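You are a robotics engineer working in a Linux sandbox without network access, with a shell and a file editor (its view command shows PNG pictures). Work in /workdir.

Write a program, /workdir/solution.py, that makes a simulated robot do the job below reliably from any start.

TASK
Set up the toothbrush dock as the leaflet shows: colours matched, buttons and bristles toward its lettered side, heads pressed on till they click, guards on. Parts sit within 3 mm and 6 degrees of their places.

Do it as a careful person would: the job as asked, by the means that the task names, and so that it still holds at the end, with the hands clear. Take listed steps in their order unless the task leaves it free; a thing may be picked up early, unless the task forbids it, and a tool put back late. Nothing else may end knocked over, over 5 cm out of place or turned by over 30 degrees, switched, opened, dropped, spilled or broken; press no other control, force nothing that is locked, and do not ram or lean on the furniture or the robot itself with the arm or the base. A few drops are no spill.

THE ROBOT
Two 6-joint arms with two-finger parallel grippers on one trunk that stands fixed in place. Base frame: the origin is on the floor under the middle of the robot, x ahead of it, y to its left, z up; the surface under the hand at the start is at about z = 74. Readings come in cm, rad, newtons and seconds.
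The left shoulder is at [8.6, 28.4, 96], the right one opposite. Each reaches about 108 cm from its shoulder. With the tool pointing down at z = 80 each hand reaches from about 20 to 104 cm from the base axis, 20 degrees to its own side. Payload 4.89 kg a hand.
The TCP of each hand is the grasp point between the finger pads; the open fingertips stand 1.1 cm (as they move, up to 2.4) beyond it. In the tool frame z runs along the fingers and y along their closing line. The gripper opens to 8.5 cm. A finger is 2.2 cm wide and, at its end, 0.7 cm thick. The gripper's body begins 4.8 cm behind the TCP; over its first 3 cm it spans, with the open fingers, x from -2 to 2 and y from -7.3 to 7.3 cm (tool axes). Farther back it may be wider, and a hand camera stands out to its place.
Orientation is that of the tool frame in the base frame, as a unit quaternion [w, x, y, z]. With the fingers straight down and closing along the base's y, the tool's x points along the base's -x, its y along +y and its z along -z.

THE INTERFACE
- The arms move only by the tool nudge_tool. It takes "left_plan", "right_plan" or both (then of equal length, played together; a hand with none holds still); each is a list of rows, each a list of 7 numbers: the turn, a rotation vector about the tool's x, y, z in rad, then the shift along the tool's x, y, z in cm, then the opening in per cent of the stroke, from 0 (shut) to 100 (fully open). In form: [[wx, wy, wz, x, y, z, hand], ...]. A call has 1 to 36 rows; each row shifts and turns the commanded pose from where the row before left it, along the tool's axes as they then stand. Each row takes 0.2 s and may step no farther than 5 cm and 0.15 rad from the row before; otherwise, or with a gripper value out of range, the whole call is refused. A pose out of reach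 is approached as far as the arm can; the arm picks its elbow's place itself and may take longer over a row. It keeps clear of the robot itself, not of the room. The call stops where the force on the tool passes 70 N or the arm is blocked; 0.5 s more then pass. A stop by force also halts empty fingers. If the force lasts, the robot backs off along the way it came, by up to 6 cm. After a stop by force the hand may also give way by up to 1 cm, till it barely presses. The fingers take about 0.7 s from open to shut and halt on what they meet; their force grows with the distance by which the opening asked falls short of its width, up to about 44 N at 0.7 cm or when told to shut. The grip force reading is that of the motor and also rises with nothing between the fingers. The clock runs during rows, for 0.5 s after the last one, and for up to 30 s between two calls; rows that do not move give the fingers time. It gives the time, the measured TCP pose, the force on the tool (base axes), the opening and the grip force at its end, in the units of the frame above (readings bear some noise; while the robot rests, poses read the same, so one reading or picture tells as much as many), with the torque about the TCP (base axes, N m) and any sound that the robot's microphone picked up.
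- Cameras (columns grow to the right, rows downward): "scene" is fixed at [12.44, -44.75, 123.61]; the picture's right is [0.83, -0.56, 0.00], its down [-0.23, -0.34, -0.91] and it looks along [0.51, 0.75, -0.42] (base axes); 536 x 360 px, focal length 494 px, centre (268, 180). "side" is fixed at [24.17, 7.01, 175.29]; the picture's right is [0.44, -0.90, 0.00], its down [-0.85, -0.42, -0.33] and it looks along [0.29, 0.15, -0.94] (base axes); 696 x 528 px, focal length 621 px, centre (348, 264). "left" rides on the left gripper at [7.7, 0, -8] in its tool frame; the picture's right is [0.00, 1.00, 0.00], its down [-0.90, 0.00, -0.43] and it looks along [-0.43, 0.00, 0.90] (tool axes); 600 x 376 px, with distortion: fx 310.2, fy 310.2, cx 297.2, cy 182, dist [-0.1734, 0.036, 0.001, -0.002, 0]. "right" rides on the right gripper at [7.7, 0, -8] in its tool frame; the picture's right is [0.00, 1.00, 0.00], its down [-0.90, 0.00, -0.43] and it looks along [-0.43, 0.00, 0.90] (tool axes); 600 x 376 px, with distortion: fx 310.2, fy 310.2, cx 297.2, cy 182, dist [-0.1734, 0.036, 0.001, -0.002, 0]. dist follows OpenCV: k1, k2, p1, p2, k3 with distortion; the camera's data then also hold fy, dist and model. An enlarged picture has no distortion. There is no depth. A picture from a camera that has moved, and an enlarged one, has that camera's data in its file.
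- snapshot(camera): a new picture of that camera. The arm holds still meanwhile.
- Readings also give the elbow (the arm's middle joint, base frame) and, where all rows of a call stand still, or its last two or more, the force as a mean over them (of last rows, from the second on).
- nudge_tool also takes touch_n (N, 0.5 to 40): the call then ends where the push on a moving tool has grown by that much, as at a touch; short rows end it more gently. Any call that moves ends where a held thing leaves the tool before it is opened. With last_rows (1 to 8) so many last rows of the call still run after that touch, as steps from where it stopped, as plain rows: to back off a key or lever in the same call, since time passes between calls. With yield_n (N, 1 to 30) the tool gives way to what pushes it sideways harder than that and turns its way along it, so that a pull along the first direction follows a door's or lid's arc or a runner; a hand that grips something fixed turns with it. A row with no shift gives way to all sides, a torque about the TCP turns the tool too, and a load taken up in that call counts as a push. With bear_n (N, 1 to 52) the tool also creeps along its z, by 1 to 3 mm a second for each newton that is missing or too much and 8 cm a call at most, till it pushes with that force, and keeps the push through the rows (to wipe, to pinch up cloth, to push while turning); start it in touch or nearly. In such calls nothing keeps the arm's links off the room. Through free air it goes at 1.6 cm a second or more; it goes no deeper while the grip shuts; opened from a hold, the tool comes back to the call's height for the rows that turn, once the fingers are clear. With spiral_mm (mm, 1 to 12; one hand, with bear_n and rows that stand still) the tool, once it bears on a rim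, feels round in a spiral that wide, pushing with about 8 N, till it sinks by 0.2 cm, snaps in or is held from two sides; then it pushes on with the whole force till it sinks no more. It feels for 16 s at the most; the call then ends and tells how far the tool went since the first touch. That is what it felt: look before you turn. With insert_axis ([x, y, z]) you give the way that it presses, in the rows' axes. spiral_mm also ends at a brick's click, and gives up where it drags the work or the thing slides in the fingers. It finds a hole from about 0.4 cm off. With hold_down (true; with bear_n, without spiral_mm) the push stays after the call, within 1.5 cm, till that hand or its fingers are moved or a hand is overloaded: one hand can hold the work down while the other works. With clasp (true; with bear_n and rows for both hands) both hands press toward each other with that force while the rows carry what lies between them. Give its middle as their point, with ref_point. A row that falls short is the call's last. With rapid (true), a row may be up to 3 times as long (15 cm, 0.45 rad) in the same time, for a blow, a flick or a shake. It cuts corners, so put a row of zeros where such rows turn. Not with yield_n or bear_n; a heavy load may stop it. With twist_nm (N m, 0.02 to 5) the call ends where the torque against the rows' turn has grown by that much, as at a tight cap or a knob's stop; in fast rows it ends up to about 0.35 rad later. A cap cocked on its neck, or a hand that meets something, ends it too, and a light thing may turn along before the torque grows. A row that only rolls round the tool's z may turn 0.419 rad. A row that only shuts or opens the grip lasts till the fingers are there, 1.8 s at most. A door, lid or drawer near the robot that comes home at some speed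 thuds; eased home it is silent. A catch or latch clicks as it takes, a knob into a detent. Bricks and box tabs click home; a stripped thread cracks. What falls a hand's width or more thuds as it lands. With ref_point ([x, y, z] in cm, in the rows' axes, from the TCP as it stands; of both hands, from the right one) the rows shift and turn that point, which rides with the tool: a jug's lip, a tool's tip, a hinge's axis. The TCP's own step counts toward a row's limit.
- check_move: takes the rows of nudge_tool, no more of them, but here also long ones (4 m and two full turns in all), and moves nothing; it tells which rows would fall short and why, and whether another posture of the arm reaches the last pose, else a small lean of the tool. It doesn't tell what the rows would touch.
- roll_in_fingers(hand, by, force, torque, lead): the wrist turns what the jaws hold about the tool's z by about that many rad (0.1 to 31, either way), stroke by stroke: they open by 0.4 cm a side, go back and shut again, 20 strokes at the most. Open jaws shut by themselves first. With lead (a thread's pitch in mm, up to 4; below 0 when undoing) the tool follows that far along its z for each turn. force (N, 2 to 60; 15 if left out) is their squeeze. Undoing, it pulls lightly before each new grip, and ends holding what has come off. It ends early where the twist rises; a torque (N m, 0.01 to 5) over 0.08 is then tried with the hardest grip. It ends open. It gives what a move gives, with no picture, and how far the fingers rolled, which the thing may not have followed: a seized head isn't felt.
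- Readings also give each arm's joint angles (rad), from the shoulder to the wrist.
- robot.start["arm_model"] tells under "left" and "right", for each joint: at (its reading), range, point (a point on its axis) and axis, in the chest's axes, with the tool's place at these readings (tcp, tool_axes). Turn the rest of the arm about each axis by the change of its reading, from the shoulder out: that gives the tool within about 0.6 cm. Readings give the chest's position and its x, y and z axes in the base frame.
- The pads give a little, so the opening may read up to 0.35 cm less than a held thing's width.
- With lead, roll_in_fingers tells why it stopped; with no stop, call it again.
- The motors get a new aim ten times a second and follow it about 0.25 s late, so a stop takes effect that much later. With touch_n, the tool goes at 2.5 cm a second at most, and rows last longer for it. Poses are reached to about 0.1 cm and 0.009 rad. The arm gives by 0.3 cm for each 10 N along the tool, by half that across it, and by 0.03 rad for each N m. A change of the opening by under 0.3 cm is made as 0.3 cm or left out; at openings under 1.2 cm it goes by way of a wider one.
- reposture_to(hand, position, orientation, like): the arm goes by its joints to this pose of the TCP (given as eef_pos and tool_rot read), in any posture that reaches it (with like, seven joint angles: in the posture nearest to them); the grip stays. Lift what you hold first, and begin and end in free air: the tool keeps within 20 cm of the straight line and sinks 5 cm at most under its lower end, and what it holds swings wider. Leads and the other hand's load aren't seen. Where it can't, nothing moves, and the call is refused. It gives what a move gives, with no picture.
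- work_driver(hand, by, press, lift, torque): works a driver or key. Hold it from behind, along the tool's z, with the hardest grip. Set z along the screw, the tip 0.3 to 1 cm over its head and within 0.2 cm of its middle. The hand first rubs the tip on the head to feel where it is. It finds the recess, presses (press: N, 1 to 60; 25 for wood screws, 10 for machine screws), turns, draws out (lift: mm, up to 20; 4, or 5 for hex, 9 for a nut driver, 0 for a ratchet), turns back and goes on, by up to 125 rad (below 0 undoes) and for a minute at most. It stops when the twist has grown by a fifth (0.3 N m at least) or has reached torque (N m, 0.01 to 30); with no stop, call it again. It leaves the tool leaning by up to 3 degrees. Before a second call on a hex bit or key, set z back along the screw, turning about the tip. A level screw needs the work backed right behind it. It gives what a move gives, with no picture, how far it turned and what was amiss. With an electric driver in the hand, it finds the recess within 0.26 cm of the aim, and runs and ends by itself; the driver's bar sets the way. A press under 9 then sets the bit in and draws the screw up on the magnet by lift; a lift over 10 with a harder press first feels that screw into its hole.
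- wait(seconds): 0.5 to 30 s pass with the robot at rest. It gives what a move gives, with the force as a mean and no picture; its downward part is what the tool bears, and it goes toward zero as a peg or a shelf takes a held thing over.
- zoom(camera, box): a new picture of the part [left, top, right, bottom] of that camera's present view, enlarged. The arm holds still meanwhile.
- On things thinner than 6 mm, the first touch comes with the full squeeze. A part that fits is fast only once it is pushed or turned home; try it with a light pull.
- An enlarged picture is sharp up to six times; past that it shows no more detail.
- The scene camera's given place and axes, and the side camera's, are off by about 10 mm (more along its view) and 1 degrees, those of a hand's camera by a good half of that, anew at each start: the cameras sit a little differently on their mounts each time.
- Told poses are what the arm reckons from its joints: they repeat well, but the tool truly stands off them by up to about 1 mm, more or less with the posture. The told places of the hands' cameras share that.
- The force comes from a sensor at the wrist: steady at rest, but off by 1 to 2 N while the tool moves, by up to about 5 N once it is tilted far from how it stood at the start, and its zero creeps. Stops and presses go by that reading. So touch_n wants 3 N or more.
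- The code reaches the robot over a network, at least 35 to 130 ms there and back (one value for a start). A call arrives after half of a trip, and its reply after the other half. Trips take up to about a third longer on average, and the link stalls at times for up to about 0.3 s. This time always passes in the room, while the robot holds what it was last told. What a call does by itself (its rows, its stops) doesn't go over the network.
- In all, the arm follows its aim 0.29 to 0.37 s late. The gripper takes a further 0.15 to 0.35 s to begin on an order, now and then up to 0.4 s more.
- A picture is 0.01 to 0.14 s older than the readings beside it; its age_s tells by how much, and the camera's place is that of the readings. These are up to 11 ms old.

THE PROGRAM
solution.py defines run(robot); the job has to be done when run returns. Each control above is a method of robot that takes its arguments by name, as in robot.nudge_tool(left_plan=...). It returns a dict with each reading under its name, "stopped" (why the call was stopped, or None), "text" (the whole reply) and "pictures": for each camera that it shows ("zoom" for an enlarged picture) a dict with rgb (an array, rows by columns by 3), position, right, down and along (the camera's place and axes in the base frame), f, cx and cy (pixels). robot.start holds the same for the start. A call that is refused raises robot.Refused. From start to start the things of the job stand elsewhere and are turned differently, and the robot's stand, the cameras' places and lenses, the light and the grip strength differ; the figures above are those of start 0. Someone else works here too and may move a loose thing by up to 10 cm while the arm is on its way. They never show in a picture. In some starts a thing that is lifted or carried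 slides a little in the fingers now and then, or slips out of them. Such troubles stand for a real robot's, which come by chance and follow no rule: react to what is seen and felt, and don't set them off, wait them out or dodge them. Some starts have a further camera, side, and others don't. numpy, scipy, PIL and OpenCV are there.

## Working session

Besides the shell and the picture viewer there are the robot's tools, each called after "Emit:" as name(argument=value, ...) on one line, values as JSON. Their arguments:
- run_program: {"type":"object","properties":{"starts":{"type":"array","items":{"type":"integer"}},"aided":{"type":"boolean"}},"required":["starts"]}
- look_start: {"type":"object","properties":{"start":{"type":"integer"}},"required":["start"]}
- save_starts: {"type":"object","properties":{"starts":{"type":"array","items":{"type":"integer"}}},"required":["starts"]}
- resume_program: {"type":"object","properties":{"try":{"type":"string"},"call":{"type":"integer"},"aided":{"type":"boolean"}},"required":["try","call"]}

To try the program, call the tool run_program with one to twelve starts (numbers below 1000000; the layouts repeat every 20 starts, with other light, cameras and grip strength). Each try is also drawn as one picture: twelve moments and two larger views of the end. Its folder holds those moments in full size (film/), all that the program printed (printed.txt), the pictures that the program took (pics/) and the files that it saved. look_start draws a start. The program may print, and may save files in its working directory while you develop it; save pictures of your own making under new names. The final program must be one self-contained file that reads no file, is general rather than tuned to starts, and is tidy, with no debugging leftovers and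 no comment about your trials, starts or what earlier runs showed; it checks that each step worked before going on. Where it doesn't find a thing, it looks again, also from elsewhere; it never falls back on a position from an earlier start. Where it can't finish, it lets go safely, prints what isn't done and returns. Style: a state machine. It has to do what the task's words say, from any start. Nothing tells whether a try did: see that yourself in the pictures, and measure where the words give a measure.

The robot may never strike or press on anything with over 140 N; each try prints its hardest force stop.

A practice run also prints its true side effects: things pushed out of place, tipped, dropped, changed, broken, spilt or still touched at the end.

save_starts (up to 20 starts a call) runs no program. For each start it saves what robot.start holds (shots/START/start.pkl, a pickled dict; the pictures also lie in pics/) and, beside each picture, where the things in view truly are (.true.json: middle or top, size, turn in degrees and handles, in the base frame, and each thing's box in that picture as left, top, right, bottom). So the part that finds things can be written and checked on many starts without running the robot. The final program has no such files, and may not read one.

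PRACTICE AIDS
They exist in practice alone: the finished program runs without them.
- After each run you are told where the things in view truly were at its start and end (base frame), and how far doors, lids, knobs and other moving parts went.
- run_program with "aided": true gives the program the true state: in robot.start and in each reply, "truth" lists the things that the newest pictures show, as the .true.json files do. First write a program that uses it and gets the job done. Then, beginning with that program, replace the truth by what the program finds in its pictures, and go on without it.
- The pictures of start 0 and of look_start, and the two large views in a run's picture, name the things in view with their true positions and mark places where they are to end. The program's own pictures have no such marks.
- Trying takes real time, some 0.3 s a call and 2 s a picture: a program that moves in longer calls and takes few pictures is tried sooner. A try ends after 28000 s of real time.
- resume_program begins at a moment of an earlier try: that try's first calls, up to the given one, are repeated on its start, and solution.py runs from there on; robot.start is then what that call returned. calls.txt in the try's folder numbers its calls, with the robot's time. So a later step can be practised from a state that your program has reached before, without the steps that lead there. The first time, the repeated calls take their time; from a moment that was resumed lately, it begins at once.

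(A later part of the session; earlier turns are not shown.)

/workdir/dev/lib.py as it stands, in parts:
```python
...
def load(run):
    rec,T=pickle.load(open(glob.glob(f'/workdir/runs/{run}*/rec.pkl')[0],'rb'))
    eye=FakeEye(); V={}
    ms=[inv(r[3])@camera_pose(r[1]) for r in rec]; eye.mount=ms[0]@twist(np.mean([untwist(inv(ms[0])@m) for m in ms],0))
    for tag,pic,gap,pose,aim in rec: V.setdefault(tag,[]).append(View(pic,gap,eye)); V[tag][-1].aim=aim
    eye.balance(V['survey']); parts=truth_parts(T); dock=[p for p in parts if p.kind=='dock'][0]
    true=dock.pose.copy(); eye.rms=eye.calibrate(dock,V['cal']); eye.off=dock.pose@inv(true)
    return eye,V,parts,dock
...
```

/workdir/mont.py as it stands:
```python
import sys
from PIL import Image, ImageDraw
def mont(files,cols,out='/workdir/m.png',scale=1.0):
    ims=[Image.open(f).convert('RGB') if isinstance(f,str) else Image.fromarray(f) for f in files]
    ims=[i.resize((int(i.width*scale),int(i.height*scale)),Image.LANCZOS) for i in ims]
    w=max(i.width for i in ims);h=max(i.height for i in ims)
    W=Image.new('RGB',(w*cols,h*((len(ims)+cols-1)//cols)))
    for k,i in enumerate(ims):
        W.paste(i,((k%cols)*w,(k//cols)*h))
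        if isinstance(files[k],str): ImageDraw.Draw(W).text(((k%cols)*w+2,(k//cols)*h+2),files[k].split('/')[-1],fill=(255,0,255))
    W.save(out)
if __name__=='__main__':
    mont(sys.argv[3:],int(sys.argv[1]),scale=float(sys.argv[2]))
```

```bash
cd /workdir && cat src/f_survey.py dev/collect.py dev/lib.py
```

```text
# -------------------------------------------------------------------------------------- survey

CELL = 0.25
GRID = np.stack(np.meshgrid(np.arange(28, 108, CELL), np.arange(-50, 100, CELL), indexing="ij"), -1)
DOCK_BODY = block((-4.5, 4.5), (-12.5, 12.5), (-DOCK_HEIGHT, 0))
# Heights on a part's axis at which it is looked for.
SPINES = {"handle": (3.0, 5.0, 7.0, 10.0, 12.0), "ring": (0.6,), "head": (1.0, 2.5, 4.5, 6.0, 7.0),
          "guard": (1.3,)}


def disc(radius):
    reach = np.arange(-int(radius), int(radius) + 1)
    return (np.hypot(reach, reach[:, None]) <= radius).astype(np.uint8)


def opened(image, radius):
    """The image without what is bright and narrower than twice the radius."""
    return cv2.morphologyEx(image, cv2.MORPH_OPEN, disc(radius))


def offset(chart, way):
    """The chart with the value from some way off at each cell."""
    return cv2.warpAffine(chart, np.array([[1, 0, -way[1] / CELL], [0, 1, -way[0] / CELL]]), chart.shape[::-1])


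def largest_patch(mask):
    count, labels, stats, _ = cv2.connectedComponentsWithStats(mask.astype(np.uint8))
    return labels == 1 + (stats[1:, cv2.CC_STAT_AREA].argmax() if count > 1 else 0)


def best_poses(charts, poses, least, apart):
    """From one chart of scores for each pose: the best places as (score, pose there), best first."""
    charts = np.array(charts)
    best = charts.max(0)
    while best.max() > least:
        row, column = np.unravel_index(best.argmax(), best.shape)
        yield best[row, column], shift(*GRID[row, column]) @ poses[charts[:, row, column].argmax()]
        best[norm(GRID - GRID[row, column], axis=2) < apart] = 0


def free_pixels(view, known=()):
    """1 where neither the fingers nor the known things cover the view."""
    solids = [placed(pose, piece.points) for pose, piece in view.fingers()]
    for part in known:
        body = [DOCK_BODY] if part.kind == "dock" else [piece.points for piece in part.shape]
        solids += [placed(part.pose, points) for points in body]
    free = np.ones(view.raw.shape[:2], np.float32)
    for points in solids:
        corners = cv2.convexHull(view.project(points).round().astype(np.int32))
        cv2.fillConvexPoly(free, corners, 0)
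        cv2.polylines(free, [corners], True, 0, int(0.5 * view.scale(points.mean(0))) + 1)
    free[[0, -1]] = free[:, [0, -1]] = 0
    return free


def stands_out(view, colour):
    """How much each pixel looks like a small thing of a colour."""
    if colour != "white":
        return view.tint(colour)
    pale = view.rgb.min(2)
    return ramp(pale / (opened(pale, view.f / 22) + 0.05), 1.08, 1.35) * ramp(view.hsv[1], 0.4, 0.2)


class Survey:
    """Wide views of the table, laid over each other on level planes."""

    def __init__(self, views):
        self.views = views

    def charter(self, layer, known=()):
        """A function that charts a layer of the views at a height, as a mean over those that see it."""
        masks = [free_pixels(view, known)[..., None] for view in self.views]
        stacks = [np.dstack([np.atleast_3d(layer(view)) * mask, mask]) for view, mask in zip(self.views, masks)]

        def chart(height):
            points = np.dstack([GRID, np.full(GRID.shape[:2], height)])
            total = sum(sample(stack, view.project(points)) for view, stack in zip(self.views, stacks))
            return np.squeeze(total[..., :-1] / (total[..., -1:] + 0.6))

        return chart

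    def docks(self):
        """Poses at which the four coloured marks may lie on a white ground, best first."""
        height = TABLE + DOCK_HEIGHT
        band = disc(SOCKET_MARK / CELL) - np.pad(disc(1.5 / CELL), 2).astype(np.float32)
        white = cv2.blur(self.charter(lambda view: view.tint("white"))(height), (5, 5))
        marks = {colour: cv2.filter2D(self.charter(lambda view: view.tint("pale " + colour))(height), -1,
                                      band / band.sum()) for colour in COLOURS}
        poses = [shift(z=height) @ turn("z", angle) for angle in range(0, 360, 4)]
        charts = [np.prod([offset(marks[c], placed(pose, SOCKETS[c])) for c in COLOURS], 0).clip(0) ** 0.25
                  * np.min([offset(white, placed(pose, (x, y, 0))) for x in (-3, 3) for y in (-6, 0, 6)], 0)
                  for pose in poses]
        return [(score, Part("dock", None, pose)) for score, pose in islice(best_poses(charts, poses, 0.05, 8), 3)]

    def ground(self, dock, parts):
        """Charts of the table's top and of how far its bare places lie from anything, and the leaflet's balls."""
        table = dock.pose[2, 3] - DOCK_HEIGHT
        wood = self.charter(lambda view: view.tint("wood"))(table) > 0.6
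        top = np.zeros(wood.shape, np.uint8)
        cv2.fillConvexPoly(top, cv2.convexHull(cv2.findNonZero(opened(wood.astype(np.uint8), 2.5 / CELL))), 1)
        plain = self.charter(lambda view: view.clutter(dock.pose[:3, 3]), [dock, *parts])(table + 0.6) < 0.3
        inland = cv2.erode(top, disc(2 / CELL), borderValue=0)
        bare = cv2.distanceTransform(plain * inland, cv2.DIST_L2, 5) * CELL
        paper = self.charter(lambda view: ramp(view.hsv[1], 0.14, 0.08) * ramp(view.hsv[2], 0.4, 0.55), [dock])(table)
        paper = ((paper > 0.5) & (GRID[..., 0] > dock.pose[0, 3] + 5)).astype(np.uint8)
        sheet = largest_patch(opened(cv2.morphologyEx(paper, cv2.MORPH_CLOSE, disc(2 / CELL)) * top, 2 / CELL))
        foot = [GRID[sheet[:, n].argmax(), n] for n in np.flatnonzero(sheet.any(0))[::10]]
        leaflet = [(x + 2 + 0.4 * z, y, table + z, 2.0) for x, y in foot for z in np.arange(1, 28, 2.5)]
        top[np.maximum.accumulate(sheet)] = 0
        return top, bare * top, np.array(leaflet).reshape(-1, 4)

    def parts(self, kind, colour, known, table, top):
        """Where a part may stand or lie, as (score, part), best first."""
        tint = colour or {"head": "white", "guard": "yellow"}[kind]
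        chart = self.charter(lambda view: stands_out(view, tint), known)

        free = cv2.erode(top, disc(1 / CELL))
        for part in known:
            if part.kind == "handle" and kind != "ring":
                free[norm(GRID - part.middle[:2], axis=2) < 4] = 0

        def level(height):
            soft = cv2.GaussianBlur(chart(table + 0.3 + height), (0, 0), 0.4 / CELL)
            return (soft - opened(soft, 2.5 / CELL)) * free

        poses, charts = [shift(z=table + 0.3)], [np.min([level(height) for height in SPINES[kind]], 0)]
        if len(SPINES[kind]) > 1:
            radius = BALLS[kind][0, 3]
            low = level(radius)
            for angle in range(0, 180, 6):
                poses.append(shift(z=table + 0.3 + radius) @ turn("z", angle) @ turn("y", 90)
                             @ shift(z=-np.mean(SPINES[kind])))
                along = [offset(low, placed(poses[-1], height * UP)) for height in SPINES[kind]]
                charts.append(0.35 * (np.min(along, 0) + np.mean(along, 0)))
        return [(score, Part(kind, colour, pose)) for score, pose in islice(best_poses(charts, poses, 0.1, 2.5), 12)]


import pickle
def truth_parts(truth):
    out=[]
    for t in truth:
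        n=t['name']; kind='dock' if 'dock' in n else 'handle' if 'handle' in n else 'ring' if 'ring' in n else 'head' if 'head' in n else 'guard'
        col=n.split()[0] if kind in('handle','ring') else None
        P=shift(*t['centre'][:2],t['foot_top_z'][kind=='dock'])@turn('z',t['yaw']-90)
        if kind=='head': P=P@shift(-.2)
        out.append(Part(kind,col,P)); out[-1].tilt=t['tilt']; out[-1].centre=t['centre']
    return out
def run(robot):
    arm=Arm(robot); eye=Eye(robot,arm); arm.park_other()
    T={}
    for t in robot.start['truth']: T[tuple(t['centre'])]=t
    rec=[]
    def pic(tag,pts=None):
        v=eye.picture(pts); rec.append((tag,dict(rgb=v.raw,f=v.f,cx=v.centre[0],cy=v.centre[1],position=v.told[:3,3],right=v.told[:3,0],down=v.told[:3,1],along=v.told[:3,2]),arm.gap,arm.pose,arm.aim)); return v
    arm.move(raised(arm.aim,108))
    views=[]
    for x,y in ((50,-5),(50,15),(50,35),(50,55),(64,55),(64,35),(64,15),(64,-5)):
        arm.move(shift(x,y,108)@turn('z',180)@DOWN,step=4); views.append(pic('survey'))
    eye.balance(views)
    for t in robot.snapshot(camera='scene')['truth']: T[tuple(t['centre'])]=t
    parts=truth_parts(T.values()); dock=[p for p in parts if p.kind=='dock'][0]
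    heads=sorted([p for p in parts if p.kind=='head'],key=lambda p:-p.pose[1,3])
    extra=[heads[-1].at(frame(heads[-1].pose[:3,3]-heads[-2].pose[:3,3])@heads[-1].pose)]
    balls=np.vstack([balls_of(p.kind,p.pose) for p in parts+extra])
    def go(goal):
        stops,room=route(arm.aim,goal,8.5,balls,74.6,96)
        if room<0: print('room',room)
        arm.move(*stops,step=4)
    cal=[]
    for b,s in ((180,30),(90,55),(90,5),(-90,5),(-90,55),(180,55),(30,30)):
        o=viewpoints(dock.pose[:3,3],27,(b,b-20,b+20),(s,),eye.mount,8.5,balls,74.6)
        if not o: print('no cal',b,s); continue
        go(o[0][2]); cal.append(pic('cal',placed(dock.pose,block((-5,5),(-14,14),(0,0)))))
    print('cal',eye.calibrate(dock,cal),untwist(eye.error).round(4),dock.pose[:3,3],heading(dock.pose))
    for k,p in enumerate(parts):
        if p.kind=='dock': continue
        big=p.kind=='handle'
        o=viewpoints(p.middle,27 if big else 21,range(0,360,30),(45,38,55) if big else (35,25,45,55),eye.mount,8.5,balls,74.6)
        if not o: print('no view',p,p.middle); continue
        second=[q for q in o if 55<abs(wrapped(q[1]-o[0][1]))<125] or o[1:]
        for q in (o[0],second[0]):
            go(q[2]); pic(k,block(*np.c_[p.points.min(0)-1.2,p.points.max(0)+1.2]))
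    pickle.dump((rec,list(T.values())),open('rec.pkl','wb'))
import sys,glob,pickle,time
sys.path[:0]=['/workdir','/workdir/dev']
from mont import mont
exec(''.join(open(f).read() for f in sorted(glob.glob('/workdir/src/[a-z]_*.py'))))
_src=open('/workdir/dev/collect.py').read(); exec(_src[:_src.index('def run')])
np.set_printoptions(precision=3,suppress=True,linewidth=200)
class FakeEye(Eye):
    def __init__(s): s.error=np.eye(4); s.gains=np.full(3,1/255,'f4')
def load(run):
    rec,T=pickle.load(open(glob.glob(f'/workdir/runs/{run}*/rec.pkl')[0],'rb'))
    eye=FakeEye(); V={}
    ms=[inv(r[3])@camera_pose(r[1]) for r in rec]; eye.mount=ms[0]@twist(np.mean([untwist(inv(ms[0])@m) for m in ms],0))
    for tag,pic,gap,pose,aim in rec: V.setdefault(tag,[]).append(View(pic,gap,eye)); V[tag][-1].aim=aim
    eye.balance(V['survey']); parts=truth_parts(T); dock=[p for p in parts if p.kind=='dock'][0]
    true=dock.pose.copy(); eye.rms=eye.calibrate(dock,V['cal']); eye.off=dock.pose@inv(true)
    return eye,V,parts,dock
def draw(view,parts,text='',**kw):
    im=np.clip(view.raw*view.eye.gains*230,0,255).astype('u1').copy()
    for p in parts:
        l=outline(p,view,.1,**kw)
        for u in view.project(l.points): cv2.circle(im,(int(u[0]*8),int(u[1]*8)),8,(255,0,0) if p.colour!='orange' else (0,0,255),-1,cv2.LINE_AA,3)
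    cv2.putText(im,text,(4,18),0,.6,(255,0,255),2); return im
```

```bash
cd /workdir && ls; ls runs; ls dev; ls shots | head -30; cat dev/t1.py; cat summ.py; ls start0 start0/pics
```

```text
__pycache__
build.sh
dev
m.png
m1.png
m_guard.png
m_handle.png
m_head.png
m_ring.png
mont.py
pics
runs
shots
solution.py
src
start0
summ.py
002_start0
003_start0
004_start0
005_start0
006_start0
007_start13
007_start17
007_start18
007_start4
008_start0
009_start0
010_start0
011_start0
012_start13
012_start15
012_start17
012_start18
012_start4
012_start5
012_start7
base.py
cal.py
col.py
collect.py
dims.py
e1.py
e2.py
e3.py
e4.py
e5.py
e6.py
e7.py
lib.py
ortho.py
sol.py
t1.py
t2.py
t3.py
t4.py
0
1
10
11
12
13
14
15
16
17
18
19
2
3
4
5
6
7
8
9
exec(open('/workdir/dev/lib.py').read())
R={k:[] for k in STEPS}; out=[]; rng=np.random.default_rng(0)
for r in ['011']+[f'012_start{n}' for n in (4,7,13,15,17,18)]:
  eye,V,parts,dock=load(r)
  for k,p in enumerate(parts):
    if k not in V: continue
    t=time.time(); g=p.at(eye.off@p.pose); guess=g.at(shift(*(g.pose[:2,3]+rng.uniform(-.7,.7,2)),74.3))
    m=recognise(guess,V[k],1.3,(-.3,.3)); d=(m.part.pose-g.pose)[:3,3]; dy=wrapped(heading(m.part.pose)-heading(g.pose))
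    if p.kind=='guard':
        dy=wrapped(2*dy)/2; ev=[round(locate(gr,V[k],1.3,(-.3,.3),pl).evidence) for gr,pl in rest_poses(guess)]
        if p.tilt or ev[0]-max(ev[1:])<6: print(r,k,p.tilt,ev)
    if p.kind=='ring': dy=0
    if p.tilt: out+=[draw(v,[m.part]) for v in V[k]]; continue
    R[p.kind].append([*d,dy,m.edges,m.colour,time.time()-t])
    if norm(d)>.3 or abs(dy)>4: print('BAD',r,k,p,d,dy,m[1:]); out+=[draw(v,[m.part],f'{r} {k}') for v in V[k]]
for k,v in R.items(): v=np.array(v); print(k,'mean',v.mean(0).round(2),'sd',v.std(0).round(2),'min',v.min(0).round(2),'max',v.max(0).round(2))
mont(out[:12],4,scale=.7)
import json,glob,pickle
import numpy as np
for s in range(20):
    th={}
    for f in glob.glob(f'shots/{s}/pics/*.true.json'):
        for t in json.load(open(f))['things']:
            th[(t['name'],tuple(t['centre']))]=t
    d=pickle.load(open(f'shots/{s}/start.pkl','rb'))
    print('==',s,d['left_eef_pos'],d['right_eef_pos'],d['chest position'],list(d['pictures']))
    for k in sorted(th):
        t=th[k]; print('   ',t['name'],t['centre'],t['size'],t['yaw'],t['tilt'],{a:b for a,b in t.items() if a not in('name','centre','size','yaw','tilt','box','foot_top_z')})
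start0:
pics

start0/pics:
000_left.json
000_left.png
000_right.json
000_right.png
000_scene.json
000_scene.png
000_side.json
000_side.png
```

View /workdir/start0/pics/000_side.png

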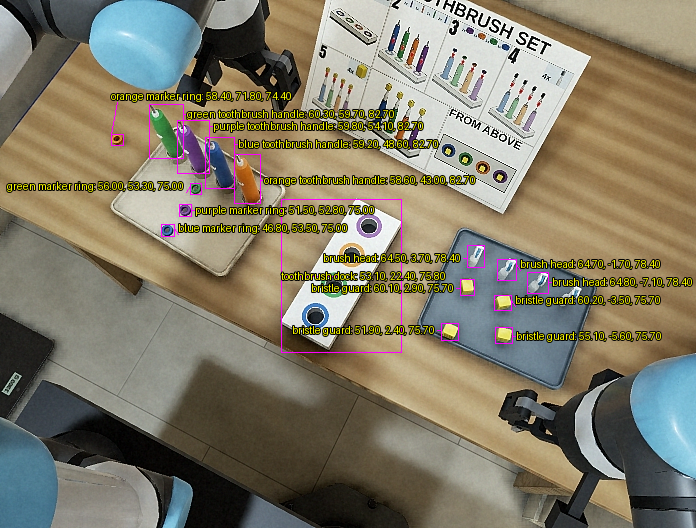

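View /workdir/start0/pics/000_scene.png

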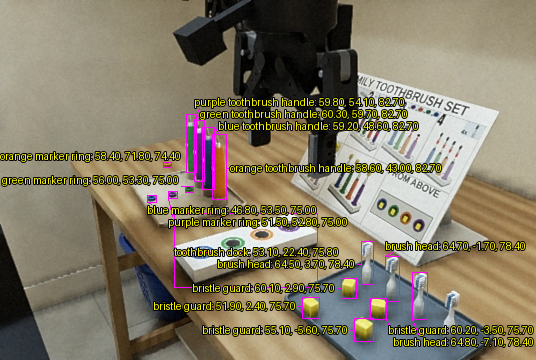

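```bash
cd /workdir && python3 - <<'E'
import json,glob,pickle
import numpy as np
for s in range(20):
    th={}
    for f in glob.glob(f'shots/{s}/pics/*.true.json'):
        for t in json.load(open(f))['things']:
            th[(t['name'],tuple(t['centre']))]=t
    out=[]
    for k in sorted(th):
        t=th[k]; n=t['name'].split(); nm={'dock':'D','handle':'H','ring':'r','head':'h','guard':'g'}[n[-1]]
        out.append(f"{nm}({t['centre'][0]:.0f},{t['centre'][1]:.0f}{',y%d'%t['yaw'] if nm in 'D' or t['tilt']>5 else ''}{',T%d'%t['tilt'] if t['tilt']>5 else ''})")
    print(s,' '.join(sorted(out)))
E
```

```text
0 D(53,22,y-3) H(59,43) H(59,49) H(60,54) H(60,60) g(52,2) g(55,-6) g(60,-4) g(60,3) h(64,4) h(65,-2) h(65,-7) r(47,54) r(52,53) r(56,53) r(58,72)
1 D(54,24,y-180) H(63,34) H(63,40) H(63,45) H(63,51) g(50,-21) g(51,-10) g(53,-6) g(55,-25) h(63,-18) h(64,-12) h(64,-7) r(50,38) r(52,44) r(57,61) r(59,40)
2 D(68,20,y138) H(73,39) H(73,45) H(73,50) H(73,56) g(58,-9) g(64,-18) g(66,-5) g(76,-4) h(70,-12) h(71,-7) h(72,-2) r(55,52) r(67,41) r(68,57) r(69,51)
3 D(62,19,y33) H(62,39) H(62,45) H(62,50) H(62,56) g(51,1) g(53,-11) g(53,-6) g(57,-5) h(62,-1) h(62,-12) h(62,-7) r(50,50) r(51,41) r(55,52) r(62,34)
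4 D(71,24,y-170) H(78,44) H(78,50) H(78,55) H(78,61) g(67,-16) g(70,-3) g(71,-15) g(81,-11) h(74,3) h(75,-2) h(76,-8) r(60,68) r(65,46) r(66,49) r(74,56)
5 D(69,9,y37) H(70,28) H(70,33) H(71,39) H(71,44) g(61,-21) g(67,-10) g(68,-15) g(70,-29) h(72,-11) h(72,-17) h(73,-22) r(62,27) r(62,46) r(65,32) r(65,37)
6 D(54,19,y-155) H(58,34) H(58,40) H(58,45) H(58,51) g(45,-18) g(52,-19) g(52,-8) g(60,-14) h(57,-12) h(57,-17) h(57,-6) r(44,39) r(51,67) r(53,32) r(53,42)
7 D(71,15,y174) H(78,39) H(78,45) H(78,50) H(78,56) g(61,-24) g(67,-14) g(72,-15) g(76,1) h(78,-12) h(79,-2) h(79,-7) r(59,38) r(64,47) r(66,62) r(69,44)
8 D(57,14,y-114) H(68,34) H(68,40) H(68,45) H(68,51) g(52,-19) g(53,-14) g(55,-25) g(60,-8) h(63,-19) h(64,-14) h(65,-8) r(47,47) r(55,36) r(60,39) r(62,34)
9 D(67,19,y151) H(73,39) H(73,45) H(73,50) H(73,56) g(60,-2) g(61,-20) g(67,-11) g(68,-4) h(72,-1) h(72,-12) h(72,-7) r(60,56) r(65,43) r(68,38) r(76,51)
10 D(63,15,y169) H(66,39) H(66,45) H(66,50) H(66,56) g(52,-15) g(57,-1) g(57,-14) g(61,-12) h(66,-13) h(66,-8) h(68,-2) r(53,40) r(53,49) r(59,49) r(60,61)
11 D(63,15,y140) H(73,34) H(73,40) H(73,45) H(73,51) g(60,-20) g(65,-16) g(66,-24) g(76,-15) h(72,-13) h(72,-19) h(73,-8) r(54,54) r(61,33) r(67,43) r(68,32)
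12 D(61,14,y-4) H(68,39) H(68,45) H(68,50) H(68,56) g(56,-6) g(60,-8) g(64,-20) g(70,-13) h(64,-2) h(65,-7) h(66,-12) r(49,61) r(59,46) r(62,40) r(66,34)
13 D(60,32,y138) H(68,49) H(68,55) H(68,60) H(68,66) g(52,3,y179,T90) g(62,-4) g(63,7) g(64,-11) h(69,-4) h(69,1) h(69,7) r(58,47) r(62,51) r(62,56) r(63,73)
14 D(56,19,y-166) H(58,34) H(58,40) H(58,45) H(58,51) g(45,-18) g(48,-8) g(52,-19) g(52,-25) h(57,-12) h(57,-17) h(57,-6) r(46,45) r(48,58) r(52,32) r(52,42)
15 D(65,10,y-178) H(68,34) H(68,40) H(68,45) H(68,51) g(60,-13) g(60,-18) g(61,-23) g(64,-13) h(68,-18) h(69,-12) h(70,-7) r(52,40) r(54,34) r(56,60) r(64,39)
16 D(66,19,y127) H(68,39) H(68,45) H(68,50) H(68,56) g(58,-1) g(64,-12) g(64,-2) g(65,-18) h(68,-1) h(68,-12) h(68,-6) r(48,56) r(55,49) r(61,34) r(64,40)
17 D(58,20,y23) H(68,39) H(68,45) H(68,50) H(68,56) g(54,6,y-141,T90) g(57,-16) g(60,-3) g(65,-18) h(69,-13) h(70,-3) h(70,-8) r(56,41) r(60,46) r(61,58) r(63,34)
18 D(53,10,y32) H(58,29) H(58,35) H(58,40) H(58,46) g(45,-19) g(45,-24) g(50,-18) g(54,-28) h(57,-12) h(57,-17) h(58,-23) r(46,30) r(47,53) r(52,27) r(53,31)
19 D(66,20,y7) H(68,44) H(68,50) H(68,55) H(68,61) g(58,-2) g(59,-7) g(62,1) g(71,3) h(67,-2) h(67,-7) h(67,4) r(54,68) r(55,46) r(62,48) r(68,39)
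```

```bash
cd /workdir && python3 - <<'E'
import glob,os
from mont import mont
import cv2
ims=[]
for s in range(20):
    f=glob.glob(f'shots/{s}/pics/*scene.png')[0]
    im=cv2.imread(f)[:,:,::-1].copy(); cv2.putText(im,str(s),(4,24),0,.9,(255,0,255),2); ims.append(im)
mont(ims,4,scale=.85)
E
```

```text
(no output)
```

View /workdir/m.png

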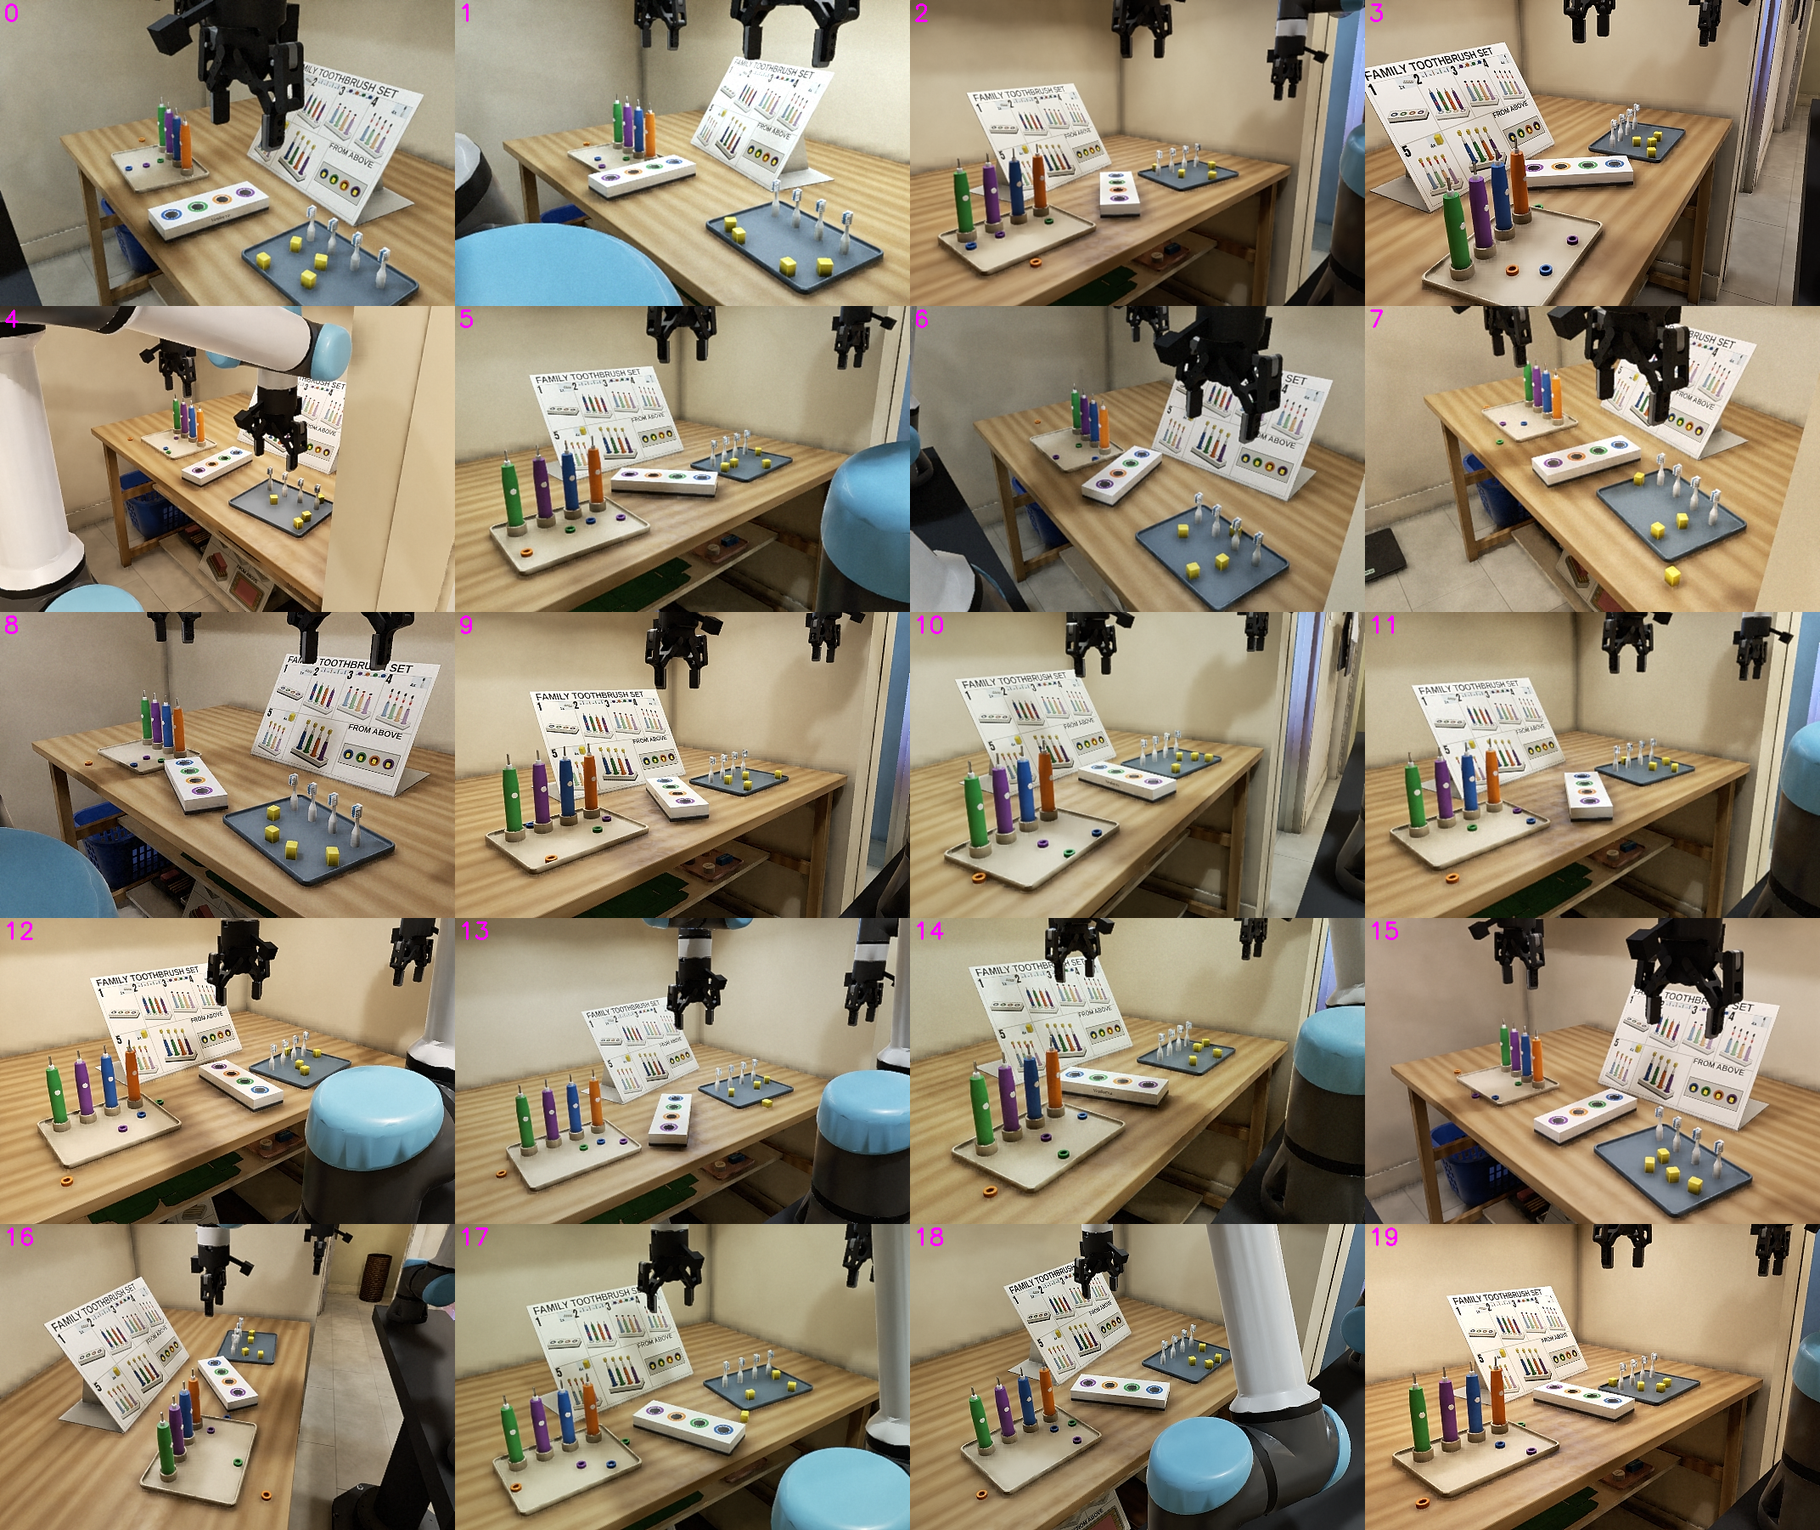

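```bash
cd /workdir && cat dev/e7.py; cat runs/010_start0/printed.txt | cut -c1-260 | head -70; sed -n 1,80p dev/base.py
```

```text
def run(robot):
    b=Bot(robot); L='left'; b.open[L]=0
    S=np.array([55.93,22.24])
    def step(dz,n,tag):
        for i in range(n):
            b.last=robot.nudge_tool(left_plan=[[0,0,0,0,0,dz,b.open[L]]]+[[0,0,0,0,0,0,b.open[L]]]*2); l=b.last
            print(tag,l['left_eef_pos'],l['left_force'],l['left_torque'],l['left_finger_gap'],l['stopped'],[ (k,v) for k,v in l.items() if 'sound' in k or 'heard' in k or 'micro' in k])
    def truth(name):
        r=robot.snapshot(camera='side')
        print([(t['name'],t['centre'],t['yaw'],t['tilt'],t['foot_top_z']) for t in r['truth'] if name in t['name'] and abs(t['centre'][1]-22)<4])
    def pick(P,zg,o,yaw):
        R=rz(yaw)@DOWN
        b.go(L,[P[0],P[1],106],R,o=o)
        b.go(L,[P[0],P[1],zg+4],R,still=1)
        b.go(L,[P[0],P[1],zg],R,step=2,still=1)
        b.grip(L,0); b.show(L)
    b.show(L)
    p,R=b.pose(L)
    b.go(L,p+[0,0,.5],still=1); truth('')
    b.go(L,p+[-.0,-.25,.5],still=1); truth(''); b.show(L)
    b.zoomat(L,[*S,92],2.5)
    p,R=b.pose(L)
    b.go(L,[p[0],p[1],96],R,step=.2,touch_n=4); b.show(L,'head')
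    b.zoomat(L,[*S,90],4); truth('')
    if b.pose(L)[0][2]>99: return
    for i in range(16):
        step(.15,1,'press')
        if b.last['left_force'][2]>50: break
    print(b.last['text'][-300:])
    b.zoomat(L,[*S,90],4); truth('')
    step(-.3,6,'off')
    b.grip(L,30); b.go(L,[*S,104]); b.zoomat(L,[*S,92],6);truth('')
    pick([59.95,2.9],78.0,45,-58+90)
    b.go(L,[59.95,2.9,104]); R=rz(87)@DOWN
    G=S+[-.0,-.4]
    b.go(L,[*G,104],R);  b.go(L,[*G,101],R,step=2,still=1); b.show(L)
    b.zoomat(L,[*S,96],4)
    b.go(L,[*G,97],R,step=.2,touch_n=4); b.show(L,'guard')
    b.zoomat(L,[*S,96],4)
    step(.15,5,'press')
    b.zoomat(L,[*S,96],4)
    b.grip(L,45); b.go(L,[*S,106],R); b.zoomat(L,[*S,94],6);truth('')
    robot.zoom(camera='scene',box=[210,120,330,260])
 t 72.1 p [56.0, 22.19, 99.33] q [0.001, -0.683, 0.73, -0.003] F [0.2, 0.6, 0.4] T [-0.05, 0.02, -0.02] gap 1.2 43.8 stop stopped in row 6 (left hand): the force on the tool changed by as much as was asked; the commanded pose now lies on the row's line, as far
[('toothbrush dock', [53.1, 22.4, 75.8], -3.0, 0, [74.0, 77.6]), ('orange toothbrush handle', [56.0, 22.3, 83.3], -2.0, 0, [75.2, 91.5]), ('orange marker ring', [56.1, 22.3, 89.1], -112.0, 0, [88.7, 89.5]), ('brush head', [56.1, 22.4, 95.8], -4.0, 1, [92.0, 99
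[('toothbrush dock', [53.1, 22.4, 75.8], -3.0, 0, [74.0, 77.6]), ('orange toothbrush handle', [56.0, 22.3, 83.3], -2.0, 0, [75.2, 91.5]), ('orange marker ring', [56.1, 22.3, 89.1], -112.0, 0, [88.7, 89.5]), ('brush head', [56.1, 22.2, 95.8], -4.0, 1, [92.0, 99
 t 74.5 p [55.96, 21.98, 99.83] q [0.001, -0.683, 0.73, -0.003] F [-0.1, 0.3, -0.2] T [-0.04, 0.01, -0.02] gap 1.2 44.2 stop None
head t 77.1 p [55.94, 21.92, 98.64] q [0.001, -0.683, 0.73, -0.002] F [0.0, 0.3, -1.0] T [-0.04, 0.0, 0.0] gap 1.2 44.4 stop stopped in row 9 (left hand): the force on the tool changed by as much as was asked; the commanded pose now lies on the row's line, as 
[('toothbrush dock', [53.1, 22.4, 75.8], -3.0, 0, [74.0, 77.6]), ('orange toothbrush handle', [56.0, 22.3, 83.4], -2.0, 0, [75.2, 91.5]), ('orange marker ring', [56.1, 22.3, 89.1], -112.0, 0, [88.7, 89.5]), ('brush head', [56.0, 22.1, 94.6], -4.0, 1, [90.8, 98
press [55.95, 21.92, 98.64] [0.1, 0.3, 2.3] [-0.04, 0.03, -0.01] 1.2 None []
press [55.96, 21.91, 98.64] [-0.2, 0.6, 4.6] [-0.06, 0.01, 0.0] 1.2 None []
press [55.97, 21.89, 98.57] [-0.7, 0.3, 6.9] [0.01, 0.0, 0.0] 1.2 None []
press [55.99, 21.91, 98.33] [-0.5, 0.5, 5.2] [-0.04, 0.0, 0.0] 1.2 None []
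press [55.98, 21.9, 98.14] [-0.5, 0.3, 5.5] [0.01, 0.01, 0.01] 1.2 None []
press [55.99, 21.89, 98.05] [-0.4, 0.7, 5.6] [-0.04, 0.02, 0.0] 1.2 None []
press [55.93, 21.94, 98.01] [-0.4, 0.4, 8.6] [-0.03, 0.01, -0.01] 1.2 None []
press [55.97, 21.93, 97.97] [-0.8, 0.2, 11.1] [0.03, 0.01, 0.0] 1.2 None []
press [56.03, 21.89, 97.91] [-0.8, 0.6, 13.3] [0.02, 0.04, 0.0] 1.2 None []
press [56.0, 21.93, 97.87] [-1.1, 0.3, 15.6] [0.01, 0.01, 0.0] 1.2 None []
press [56.05, 21.91, 97.81] [-1.4, 0.6, 18.1] [0.01, -0.01, 0.0] 1.2 None []
press [56.03, 21.94, 97.78] [-1.3, 0.5, 20.5] [-0.01, 0.03, 0.0] 1.2 None []
press [56.0, 21.89, 97.4] [-0.7, 0.3, 15.7] [0.04, 0.06, -0.01] 1.2 None [('heard', 'snap')]
press [56.06, 21.89, 97.32] [-1.2, -0.1, 17.7] [0.11, 0.08, 0.0] 1.2 None []
press [56.04, 21.91, 97.32] [-1.2, 0.1, 21.4] [0.04, 0.1, 0.0] 1.2 None []
press [56.06, 21.9, 97.32] [-0.8, 0.2, 23.9] [0.04, 0.23, 0.0] 1.2 None []
ger_force: 0.0
right_joint angles: [0.358, -0.585, 0.0, 1.878, 1.292, 1.571, 0.356]
right_elbow: [-16.21, -49.61, 131.38]
left joints allow a turn about the tool's z of: [4.538, -1.396]
chest position: [-0.03, 0.01, 95.99]
chest axes: [[1.0, 0.0, 0.0005], [0.0, 1.0, 0.0002], [-0.0005, -0.0002, 1.0]]
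[('toothbrush dock', [53.1, 22.4, 75.8], -3.0, 0, [74.0, 77.6]), ('orange toothbrush handle', [56.1, 22.3, 83.3], -2.0, 0, [75.2, 91.5]), ('orange marker ring', [56.2, 22.3, 89.1], -112.0, 0, [88.7, 89.5]), ('brush head', [56.1, 22.1, 93.3], -4.0, 1, [89.5, 97
off [56.03, 21.93, 97.32] [-0.5, 0.0, 16.9] [0.0, 0.11, 0.0] 1.2 None []
off [56.05, 21.92, 97.32] [-0.4, 0.1, 10.4] [0.02, 0.06, 0.0] 1.2 None []
off [55.98, 21.95, 97.32] [0.1, 0.2, 3.6] [-0.04, -0.01, -0.01] 1.2 None []
off [55.97, 21.92, 97.48] [-0.2, 0.7, -1.6] [-0.1, -0.03, -0.02] 1.2 None []
off [55.97, 21.92, 97.74] [0.1, 0.9, -1.5] [-0.13, 0.01, -0.03] 1.2 None []
off [55.97, 21.92, 98.08] [0.3, 0.3, -1.8] [-0.06, 0.04, -0.02] 1.2 None []
[('toothbrush dock', [53.1, 22.4, 75.8], -3.0, 0, [74.0, 77.6]), ('orange toothbrush handle', [56.1, 22.3, 83.3], -2.0, 0, [75.2, 91.5]), ('orange marker ring', [56.1, 22.2, 89.1], -112.0, 0, [88.7, 89.5]), ('brush head', [56.1, 22.1, 93.3], -4.0, 0, [89.5, 97
 t 117.1 p [60.12, 2.76, 78.5] q [0.0, -0.275, 0.961, -0.004] F [0.1, 0.9, 0.9] T [-0.03, 0.01, -0.01] gap 1.76 43.8 stop None
 t 122.7 p [55.95, 21.84, 101.03] q [0.002, -0.688, 0.725, 0.001] F [0.3, 0.3, -0.4] T [-0.03, 0.04, -0.02] gap 1.76 44.0 stop None
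guard t 126.3 p [55.98, 21.84, 98.86] q [0.002, -0.688, 0.725, 0.001] F [-0.1, 0.4, 0.3] T [-0.06, -0.02, -0.02] gap 1.76 43.9 stop stopped in row 14 (left hand): the force on the tool changed by as much as was asked; the commanded pose now lies on the row's l
press [55.98, 21.84, 98.86] [0.1, 0.6, 2.4] [-0.05, 0.0, -0.01] 1.76 None []
press [56.01, 21.84, 98.86] [-0.2, 0.5, 6.4] [0.0, -0.05, -0.01] 1.76 None []
press [55.98, 21.88, 98.86] [-0.1, 0.3, 8.7] [-0.04, -0.05, -0.02] 1.76 None []
press [56.06, 21.87, 98.88] [-0.7, 0.3, 13.3] [0.0, 0.01, -0.01] 1.76 None []
press [56.03, 21.87, 98.87] [-0.2, 0.8, 15.2] [-0.07, -0.12, -0.02] 1.76 None []
[('toothbrush dock', [53.1, 22.4, 75.8], -3.0, 0, [74.0, 77.6]), ('orange toothbrush handle', [56.1, 22.3, 83.3], -3.0, 0, [75.2, 91.5]), ('orange marker ring', [56.2, 22.3, 89.1], -112.0, 0, [88.7, 89.5]), ('bristle guard', [56.1, 21.9, 96.1], -3.0, 0, [95.0,
import time, pickle
import numpy as np, cv2
from scipy.spatial.transform import Rotation as Rot
np.set_printoptions(precision=3,suppress=True,linewidth=200)
def quat(q): return Rot.from_quat([q[1],q[2],q[3],q[0]]).as_matrix()
def rz(a): return Rot.from_euler('z',a,degrees=True).as_matrix()
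def ry(a): return Rot.from_euler('y',a,degrees=True).as_matrix()
def rx(a): return Rot.from_euler('x',a,degrees=True).as_matrix()
DOWN=np.diag([-1.,1,-1])
class Bot:
    def __init__(s,robot):
        s.r=robot; s.last=robot.start; s.open={'left':100,'right':100}
    def pose(s,h): return np.array(s.last[h+'_eef_pos']),quat(s.last[h+'_tool_rot'])
    def show(s,h,tag=''):
        l=s.last
        print(tag,'t',l['time_s'],'p',l[h+'_eef_pos'],'q',l[h+'_tool_rot'],'F',l[h+'_force'],'T',l[h+'_torque'],'gap',l[h+'_finger_gap'],l[h+'_finger_force'],'stop',l['stopped'])
    def rows(s,h,p1,R1,step=4.,turn=.14,o=None):
        p0,R0=s.pose(h)
        if o is not None: s.open[h]=o
        w=Rot.from_matrix(R0.T@R1).as_rotvec()
        n=int(max(1,np.ceil(np.linalg.norm(p1-p0)/step),np.ceil(np.linalg.norm(w)/turn)))
        rows=[];R=R0
        for i in range(n):
            rows.append([*(w/n),*(R.T@(p1-p0)/n),s.open[h]]); R=R@Rot.from_rotvec(w/n).as_matrix()
        return [[float(v) for v in r] for r in rows]
    def go(s,h,p1,R1=None,step=4.,o=None,still=0,**kw):
        if R1 is None: R1=s.pose(h)[1]
        rows=s.rows(h,np.array(p1,float),R1,step,o=o)+[[0,0,0,0,0,0,s.open[h]]]*still
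        for i in range(0,len(rows),36):
            t=time.time()
            s.last=s.r.nudge_tool(**{h+'_plan':rows[i:i+36]},**kw)
            if s.last['stopped']: break
        return s.last
    def grip(s,h,o):
        s.open[h]=o
        s.last=s.r.nudge_tool(**{h+'_plan':[[0,0,0,0,0,0,o]]})
        return s.last
    def zoomat(s,cam,P,half):
        """zoom on world point, half = half width in cm"""
        p,R=s.pose(cam)
        c=p+R@np.array([7.7,0,-8]); A=R@np.array([[0,1,0],[-.903,0,-.43],[-.43,0,.903]]).T
        v=A.T@(np.array(P)-c); x,y=v[0]/v[2],v[1]/v[2]; r2=x*x+y*y; k=1-.1734*r2+.036*r2*r2
        u,w=297+310*x*k,182+310*y*k; hw=max(50,310*half/v[2]); hh=hw*376/600
        u=np.clip(u,hw,600-hw); w=np.clip(w,hh,376-hh)
        return s.r.zoom(camera=cam,box=[int(u-hw),int(w-hh),int(u+hw),int(w+hh)])
```

```bash
cd /workdir && python3 - <<'E'
import json,glob,pickle
for s in range(20):
    th={}
    for f in glob.glob(f'shots/{s}/pics/*.true.json'):
        for t in json.load(open(f))['things']:
            th[(t['name'],tuple(t['centre']))]=t
    print(s,{k:[round(t['yaw']-90) for t in th.values() if t['name'].endswith(k)] for k in ('handle','head','guard')})
E
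grep -h -i "stop\|touch" runs/00[5-9]*/printed.txt | cut -c1-330 | head -20
```

```text
0 {'handle': [-186, -186, -186, -186], 'head': [-179, -179, -179], 'guard': [-233, -89, -259, -148]}
1 {'handle': [-180, -180, -180, -180], 'head': [-186, -186, -186], 'guard': [-40, -217, 75, 72]}
2 {'handle': [-180, -180, -180, -180], 'head': [-190, -190, -190], 'guard': [5, -210, -67, -164]}
3 {'handle': [-177, -177, -177, -177], 'head': [-180, -180, -180], 'guard': [27, 29, -174, 52]}
4 {'handle': [-180, -180, -180, -180], 'head': [-171, -171, -171], 'guard': [-110, -212, -14, -103]}
5 {'handle': [-185, -185, -185, -185], 'head': [-176, -176, -176], 'guard': [-261, -161, -55, -118]}
6 {'handle': [-180, -180, -180, -180], 'head': [-180, -180, -180], 'guard': [-14, -256, -216, -181]}
7 {'handle': [-180, -180, -180, -180], 'head': [-186, -186, -186], 'guard': [-154, 59, -89, 86]}
8 {'handle': [-180, -180, -180, -180], 'head': [-191, -191, -191], 'guard': [-93, 45, 2, -147]}
9 {'handle': [-180, -180, -180, -180], 'head': [-180, -180, -180], 'guard': [-257, -78, -243, -251]}
10 {'handle': [-180, -180, -180, -180], 'head': [-191, -191, -191], 'guard': [-184, -64, -93, -107]}
11 {'handle': [-180, -180, -180, -180], 'head': [-186, -186, -186], 'guard': [-117, -208, -166, -65]}
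12 {'handle': [-180, -180, -180, -180], 'head': [-171, -171, -171], 'guard': [90, 76, -79, -255]}
13 {'handle': [-180, -180, -180, -180], 'head': [-182, -182, -182], 'guard': [89, -48, -48, 35]}
14 {'handle': [-180, -180, -180, -180], 'head': [-180, -180, -180], 'guard': [-6, -203, -139, -52]}
15 {'handle': [-180, -180, -180, -180], 'head': [-190, -190, -190], 'guard': [40, -31, -114, -79]}
16 {'handle': [-180, -180, -180, -180], 'head': [-176, -176, -176], 'guard': [43, -258, -111, -174]}
17 {'handle': [-180, -180, -180, -180], 'head': [-186, -186, -186], 'guard': [-231, -117, 35, -106]}
18 {'handle': [-180, -180, -180, -180], 'head': [-175, -175, -175], 'guard': [-211, -145, -118, -65]}
19 {'handle': [-180, -180, -180, -180], 'head': [-177, -177, -177], 'guard': [-87, -177, -189, -228]}
 t 5.1 p [31.85, -15.16, 112.08] q [-0.003, 0.001, 0.719, 0.695] F [-2.4, 0.1, -0.2] T [0.11, -0.02, -0.33] gap 8.52 0.1 stop stopped in row 12 (right hand): the arm was blocked; the commanded pose is now the measured one
head t 12.8 p [64.36, 3.69, 82.4] q [0.001, 0.0, 1.0, -0.001] F [-0.1, 0.5, -0.2] T [-0.06, -0.02, -0.02] gap 1.2 43.8 stop None
 t 15.2 p [64.47, 3.71, 110.02] q [-0.001, 0.0, 1.0, 0.001] F [-0.1, 0.7, -0.6] T [-0.1, -0.02, -0.04] gap 1.2 44.1 stop None
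 t 27.5 p [36.52, 2.83, 111.48] q [-0.158, 0.155, 0.69, -0.689] F [-3.6, 4.9, 1.5] T [0.16, 0.06, 0.72] gap 1.2 43.9 stop None
back t 40.3 p [64.38, 3.62, 82.42] q [0.0, 0.003, 1.0, 0.002] F [0.0, 0.6, 0.0] T [-0.07, 0.01, -0.02] gap 1.2 43.9 stop stopped in row 15 (left hand): the force on the tool changed by as much as was asked; the commanded pose now lies on the row's line, as far along as the tool got
guard t 50.7 p [59.97, 2.87, 78.03] q [0.002, -0.277, 0.961, 0.003] F [-0.4, 0.5, -0.2] T [-0.08, -0.04, 0.0] gap 1.76 44.5 stop None
 t 53.3 p [59.81, 3.04, 110.02] q [0.0, -0.277, 0.961, -0.002] F [0.0, 0.3, -0.5] T [-0.03, 0.01, -0.04] gap 1.76 44.2 stop None
 t 65.6 p [34.54, -1.15, 111.48] q [-0.157, 0.157, 0.691, -0.688] F [-2.7, 4.8, 1.7] T [0.18, 0.05, 0.62] gap 1.76 43.8 stop None
back t 78.3 p [59.98, 2.89, 78.03] q [0.0, -0.276, 0.961, 0.0] F [0.4, 0.3, 0.2] T [-0.01, 0.02, -0.02] gap 1.76 43.5 stop stopped in row 14 (left hand): the force on the tool changed by as much as was asked; the commanded pose now lies on the row's line, as far along as the tool got
ring t 90.5 p [51.35, 52.83, 77.17] q [0.001, -0.003, 1.0, 0.001] F [-0.3, 0.2, 0.4] T [-0.03, -0.05, 0.0] gap 1.88 43.6 stop None
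 t 93.3 p [51.34, 52.8, 110.06] q [0.001, 0.002, 1.0, -0.002] F [0.2, 0.2, -1.1] T [-0.02, 0.02, -0.02] gap 1.88 43.8 stop None
 t 106.8 p [34.25, -1.9, 111.59] q [-0.158, 0.159, 0.69, -0.689] F [-3.1, 5.5, 1.8] T [0.2, 0.05, 0.69] gap 1.88 44.0 stop None
back t 120.4 p [51.41, 52.84, 77.14] q [0.0, 0.0, 1.0, 0.002] F [-0.1, 0.7, 0.7] T [-0.1, 0.0, -0.02] gap 1.88 44.1 stop stopped in row 15 (left hand): the force on the tool changed by as much as was asked; the commanded pose now lies on the row's line, as far along as the tool got
handle t 131.8 p [58.48, 43.07, 87.49] q [-0.002, 0.707, -0.707, 0.001] F [-0.7, 0.2, 0.1] T [-0.02, -0.06, 0.0] gap 2.64 43.4 stop None
 t 133.5 p [58.51, 42.93, 102.65] q [-0.001, 0.707, -0.707, -0.001] F [-0.5, 0.8, -0.7] T [-0.13, -0.06, -0.05] gap 0.0 35.8 stop stopped in row 5 (left hand): the held thing left the tool; the commanded pose is now the measured one
 t 9.8 p [58.46, 43.0, 86.78] q [-0.001, 0.744, 0.669, 0.001] F [0.2, 0.7, -0.3] T [-0.09, 0.02, 0.0] gap 2.68 44.1 stop None
 t 21.8 p [58.41, 42.98, 95.92] q [-0.002, 0.744, 0.669, 0.001] F [-0.3, 0.7, -1.9] T [-0.1, -0.04, -0.04] gap 2.68 43.6 stop None
 t 24.9 p [55.98, 22.22, 96.11] q [0.002, 0.029, 1.0, 0.0] F [-0.2, 0.6, -1.6] T [-0.08, -0.01, -0.02] gap 2.68 43.6 stop None
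 t 26.5 p [55.96, 22.28, 90.99] q [0.002, 0.024, 1.0, -0.001] F [-0.2, 0.3, -1.3] T [-0.04, -0.02, -0.01] gap 2.68 43.3 stop None
handle t 30.2 p [55.96, 22.25, 87.36] q [0.001, 0.024, 1.0, -0.002] F [0.8, -0.2, 0.3] T [-0.15, 0.04, -0.01] gap 2.68 43.5 stop stopped in row 15 (left hand): the force on the tool changed by as much as was asked; the commanded pose now lies on the row's line, as far along as the tool got
```

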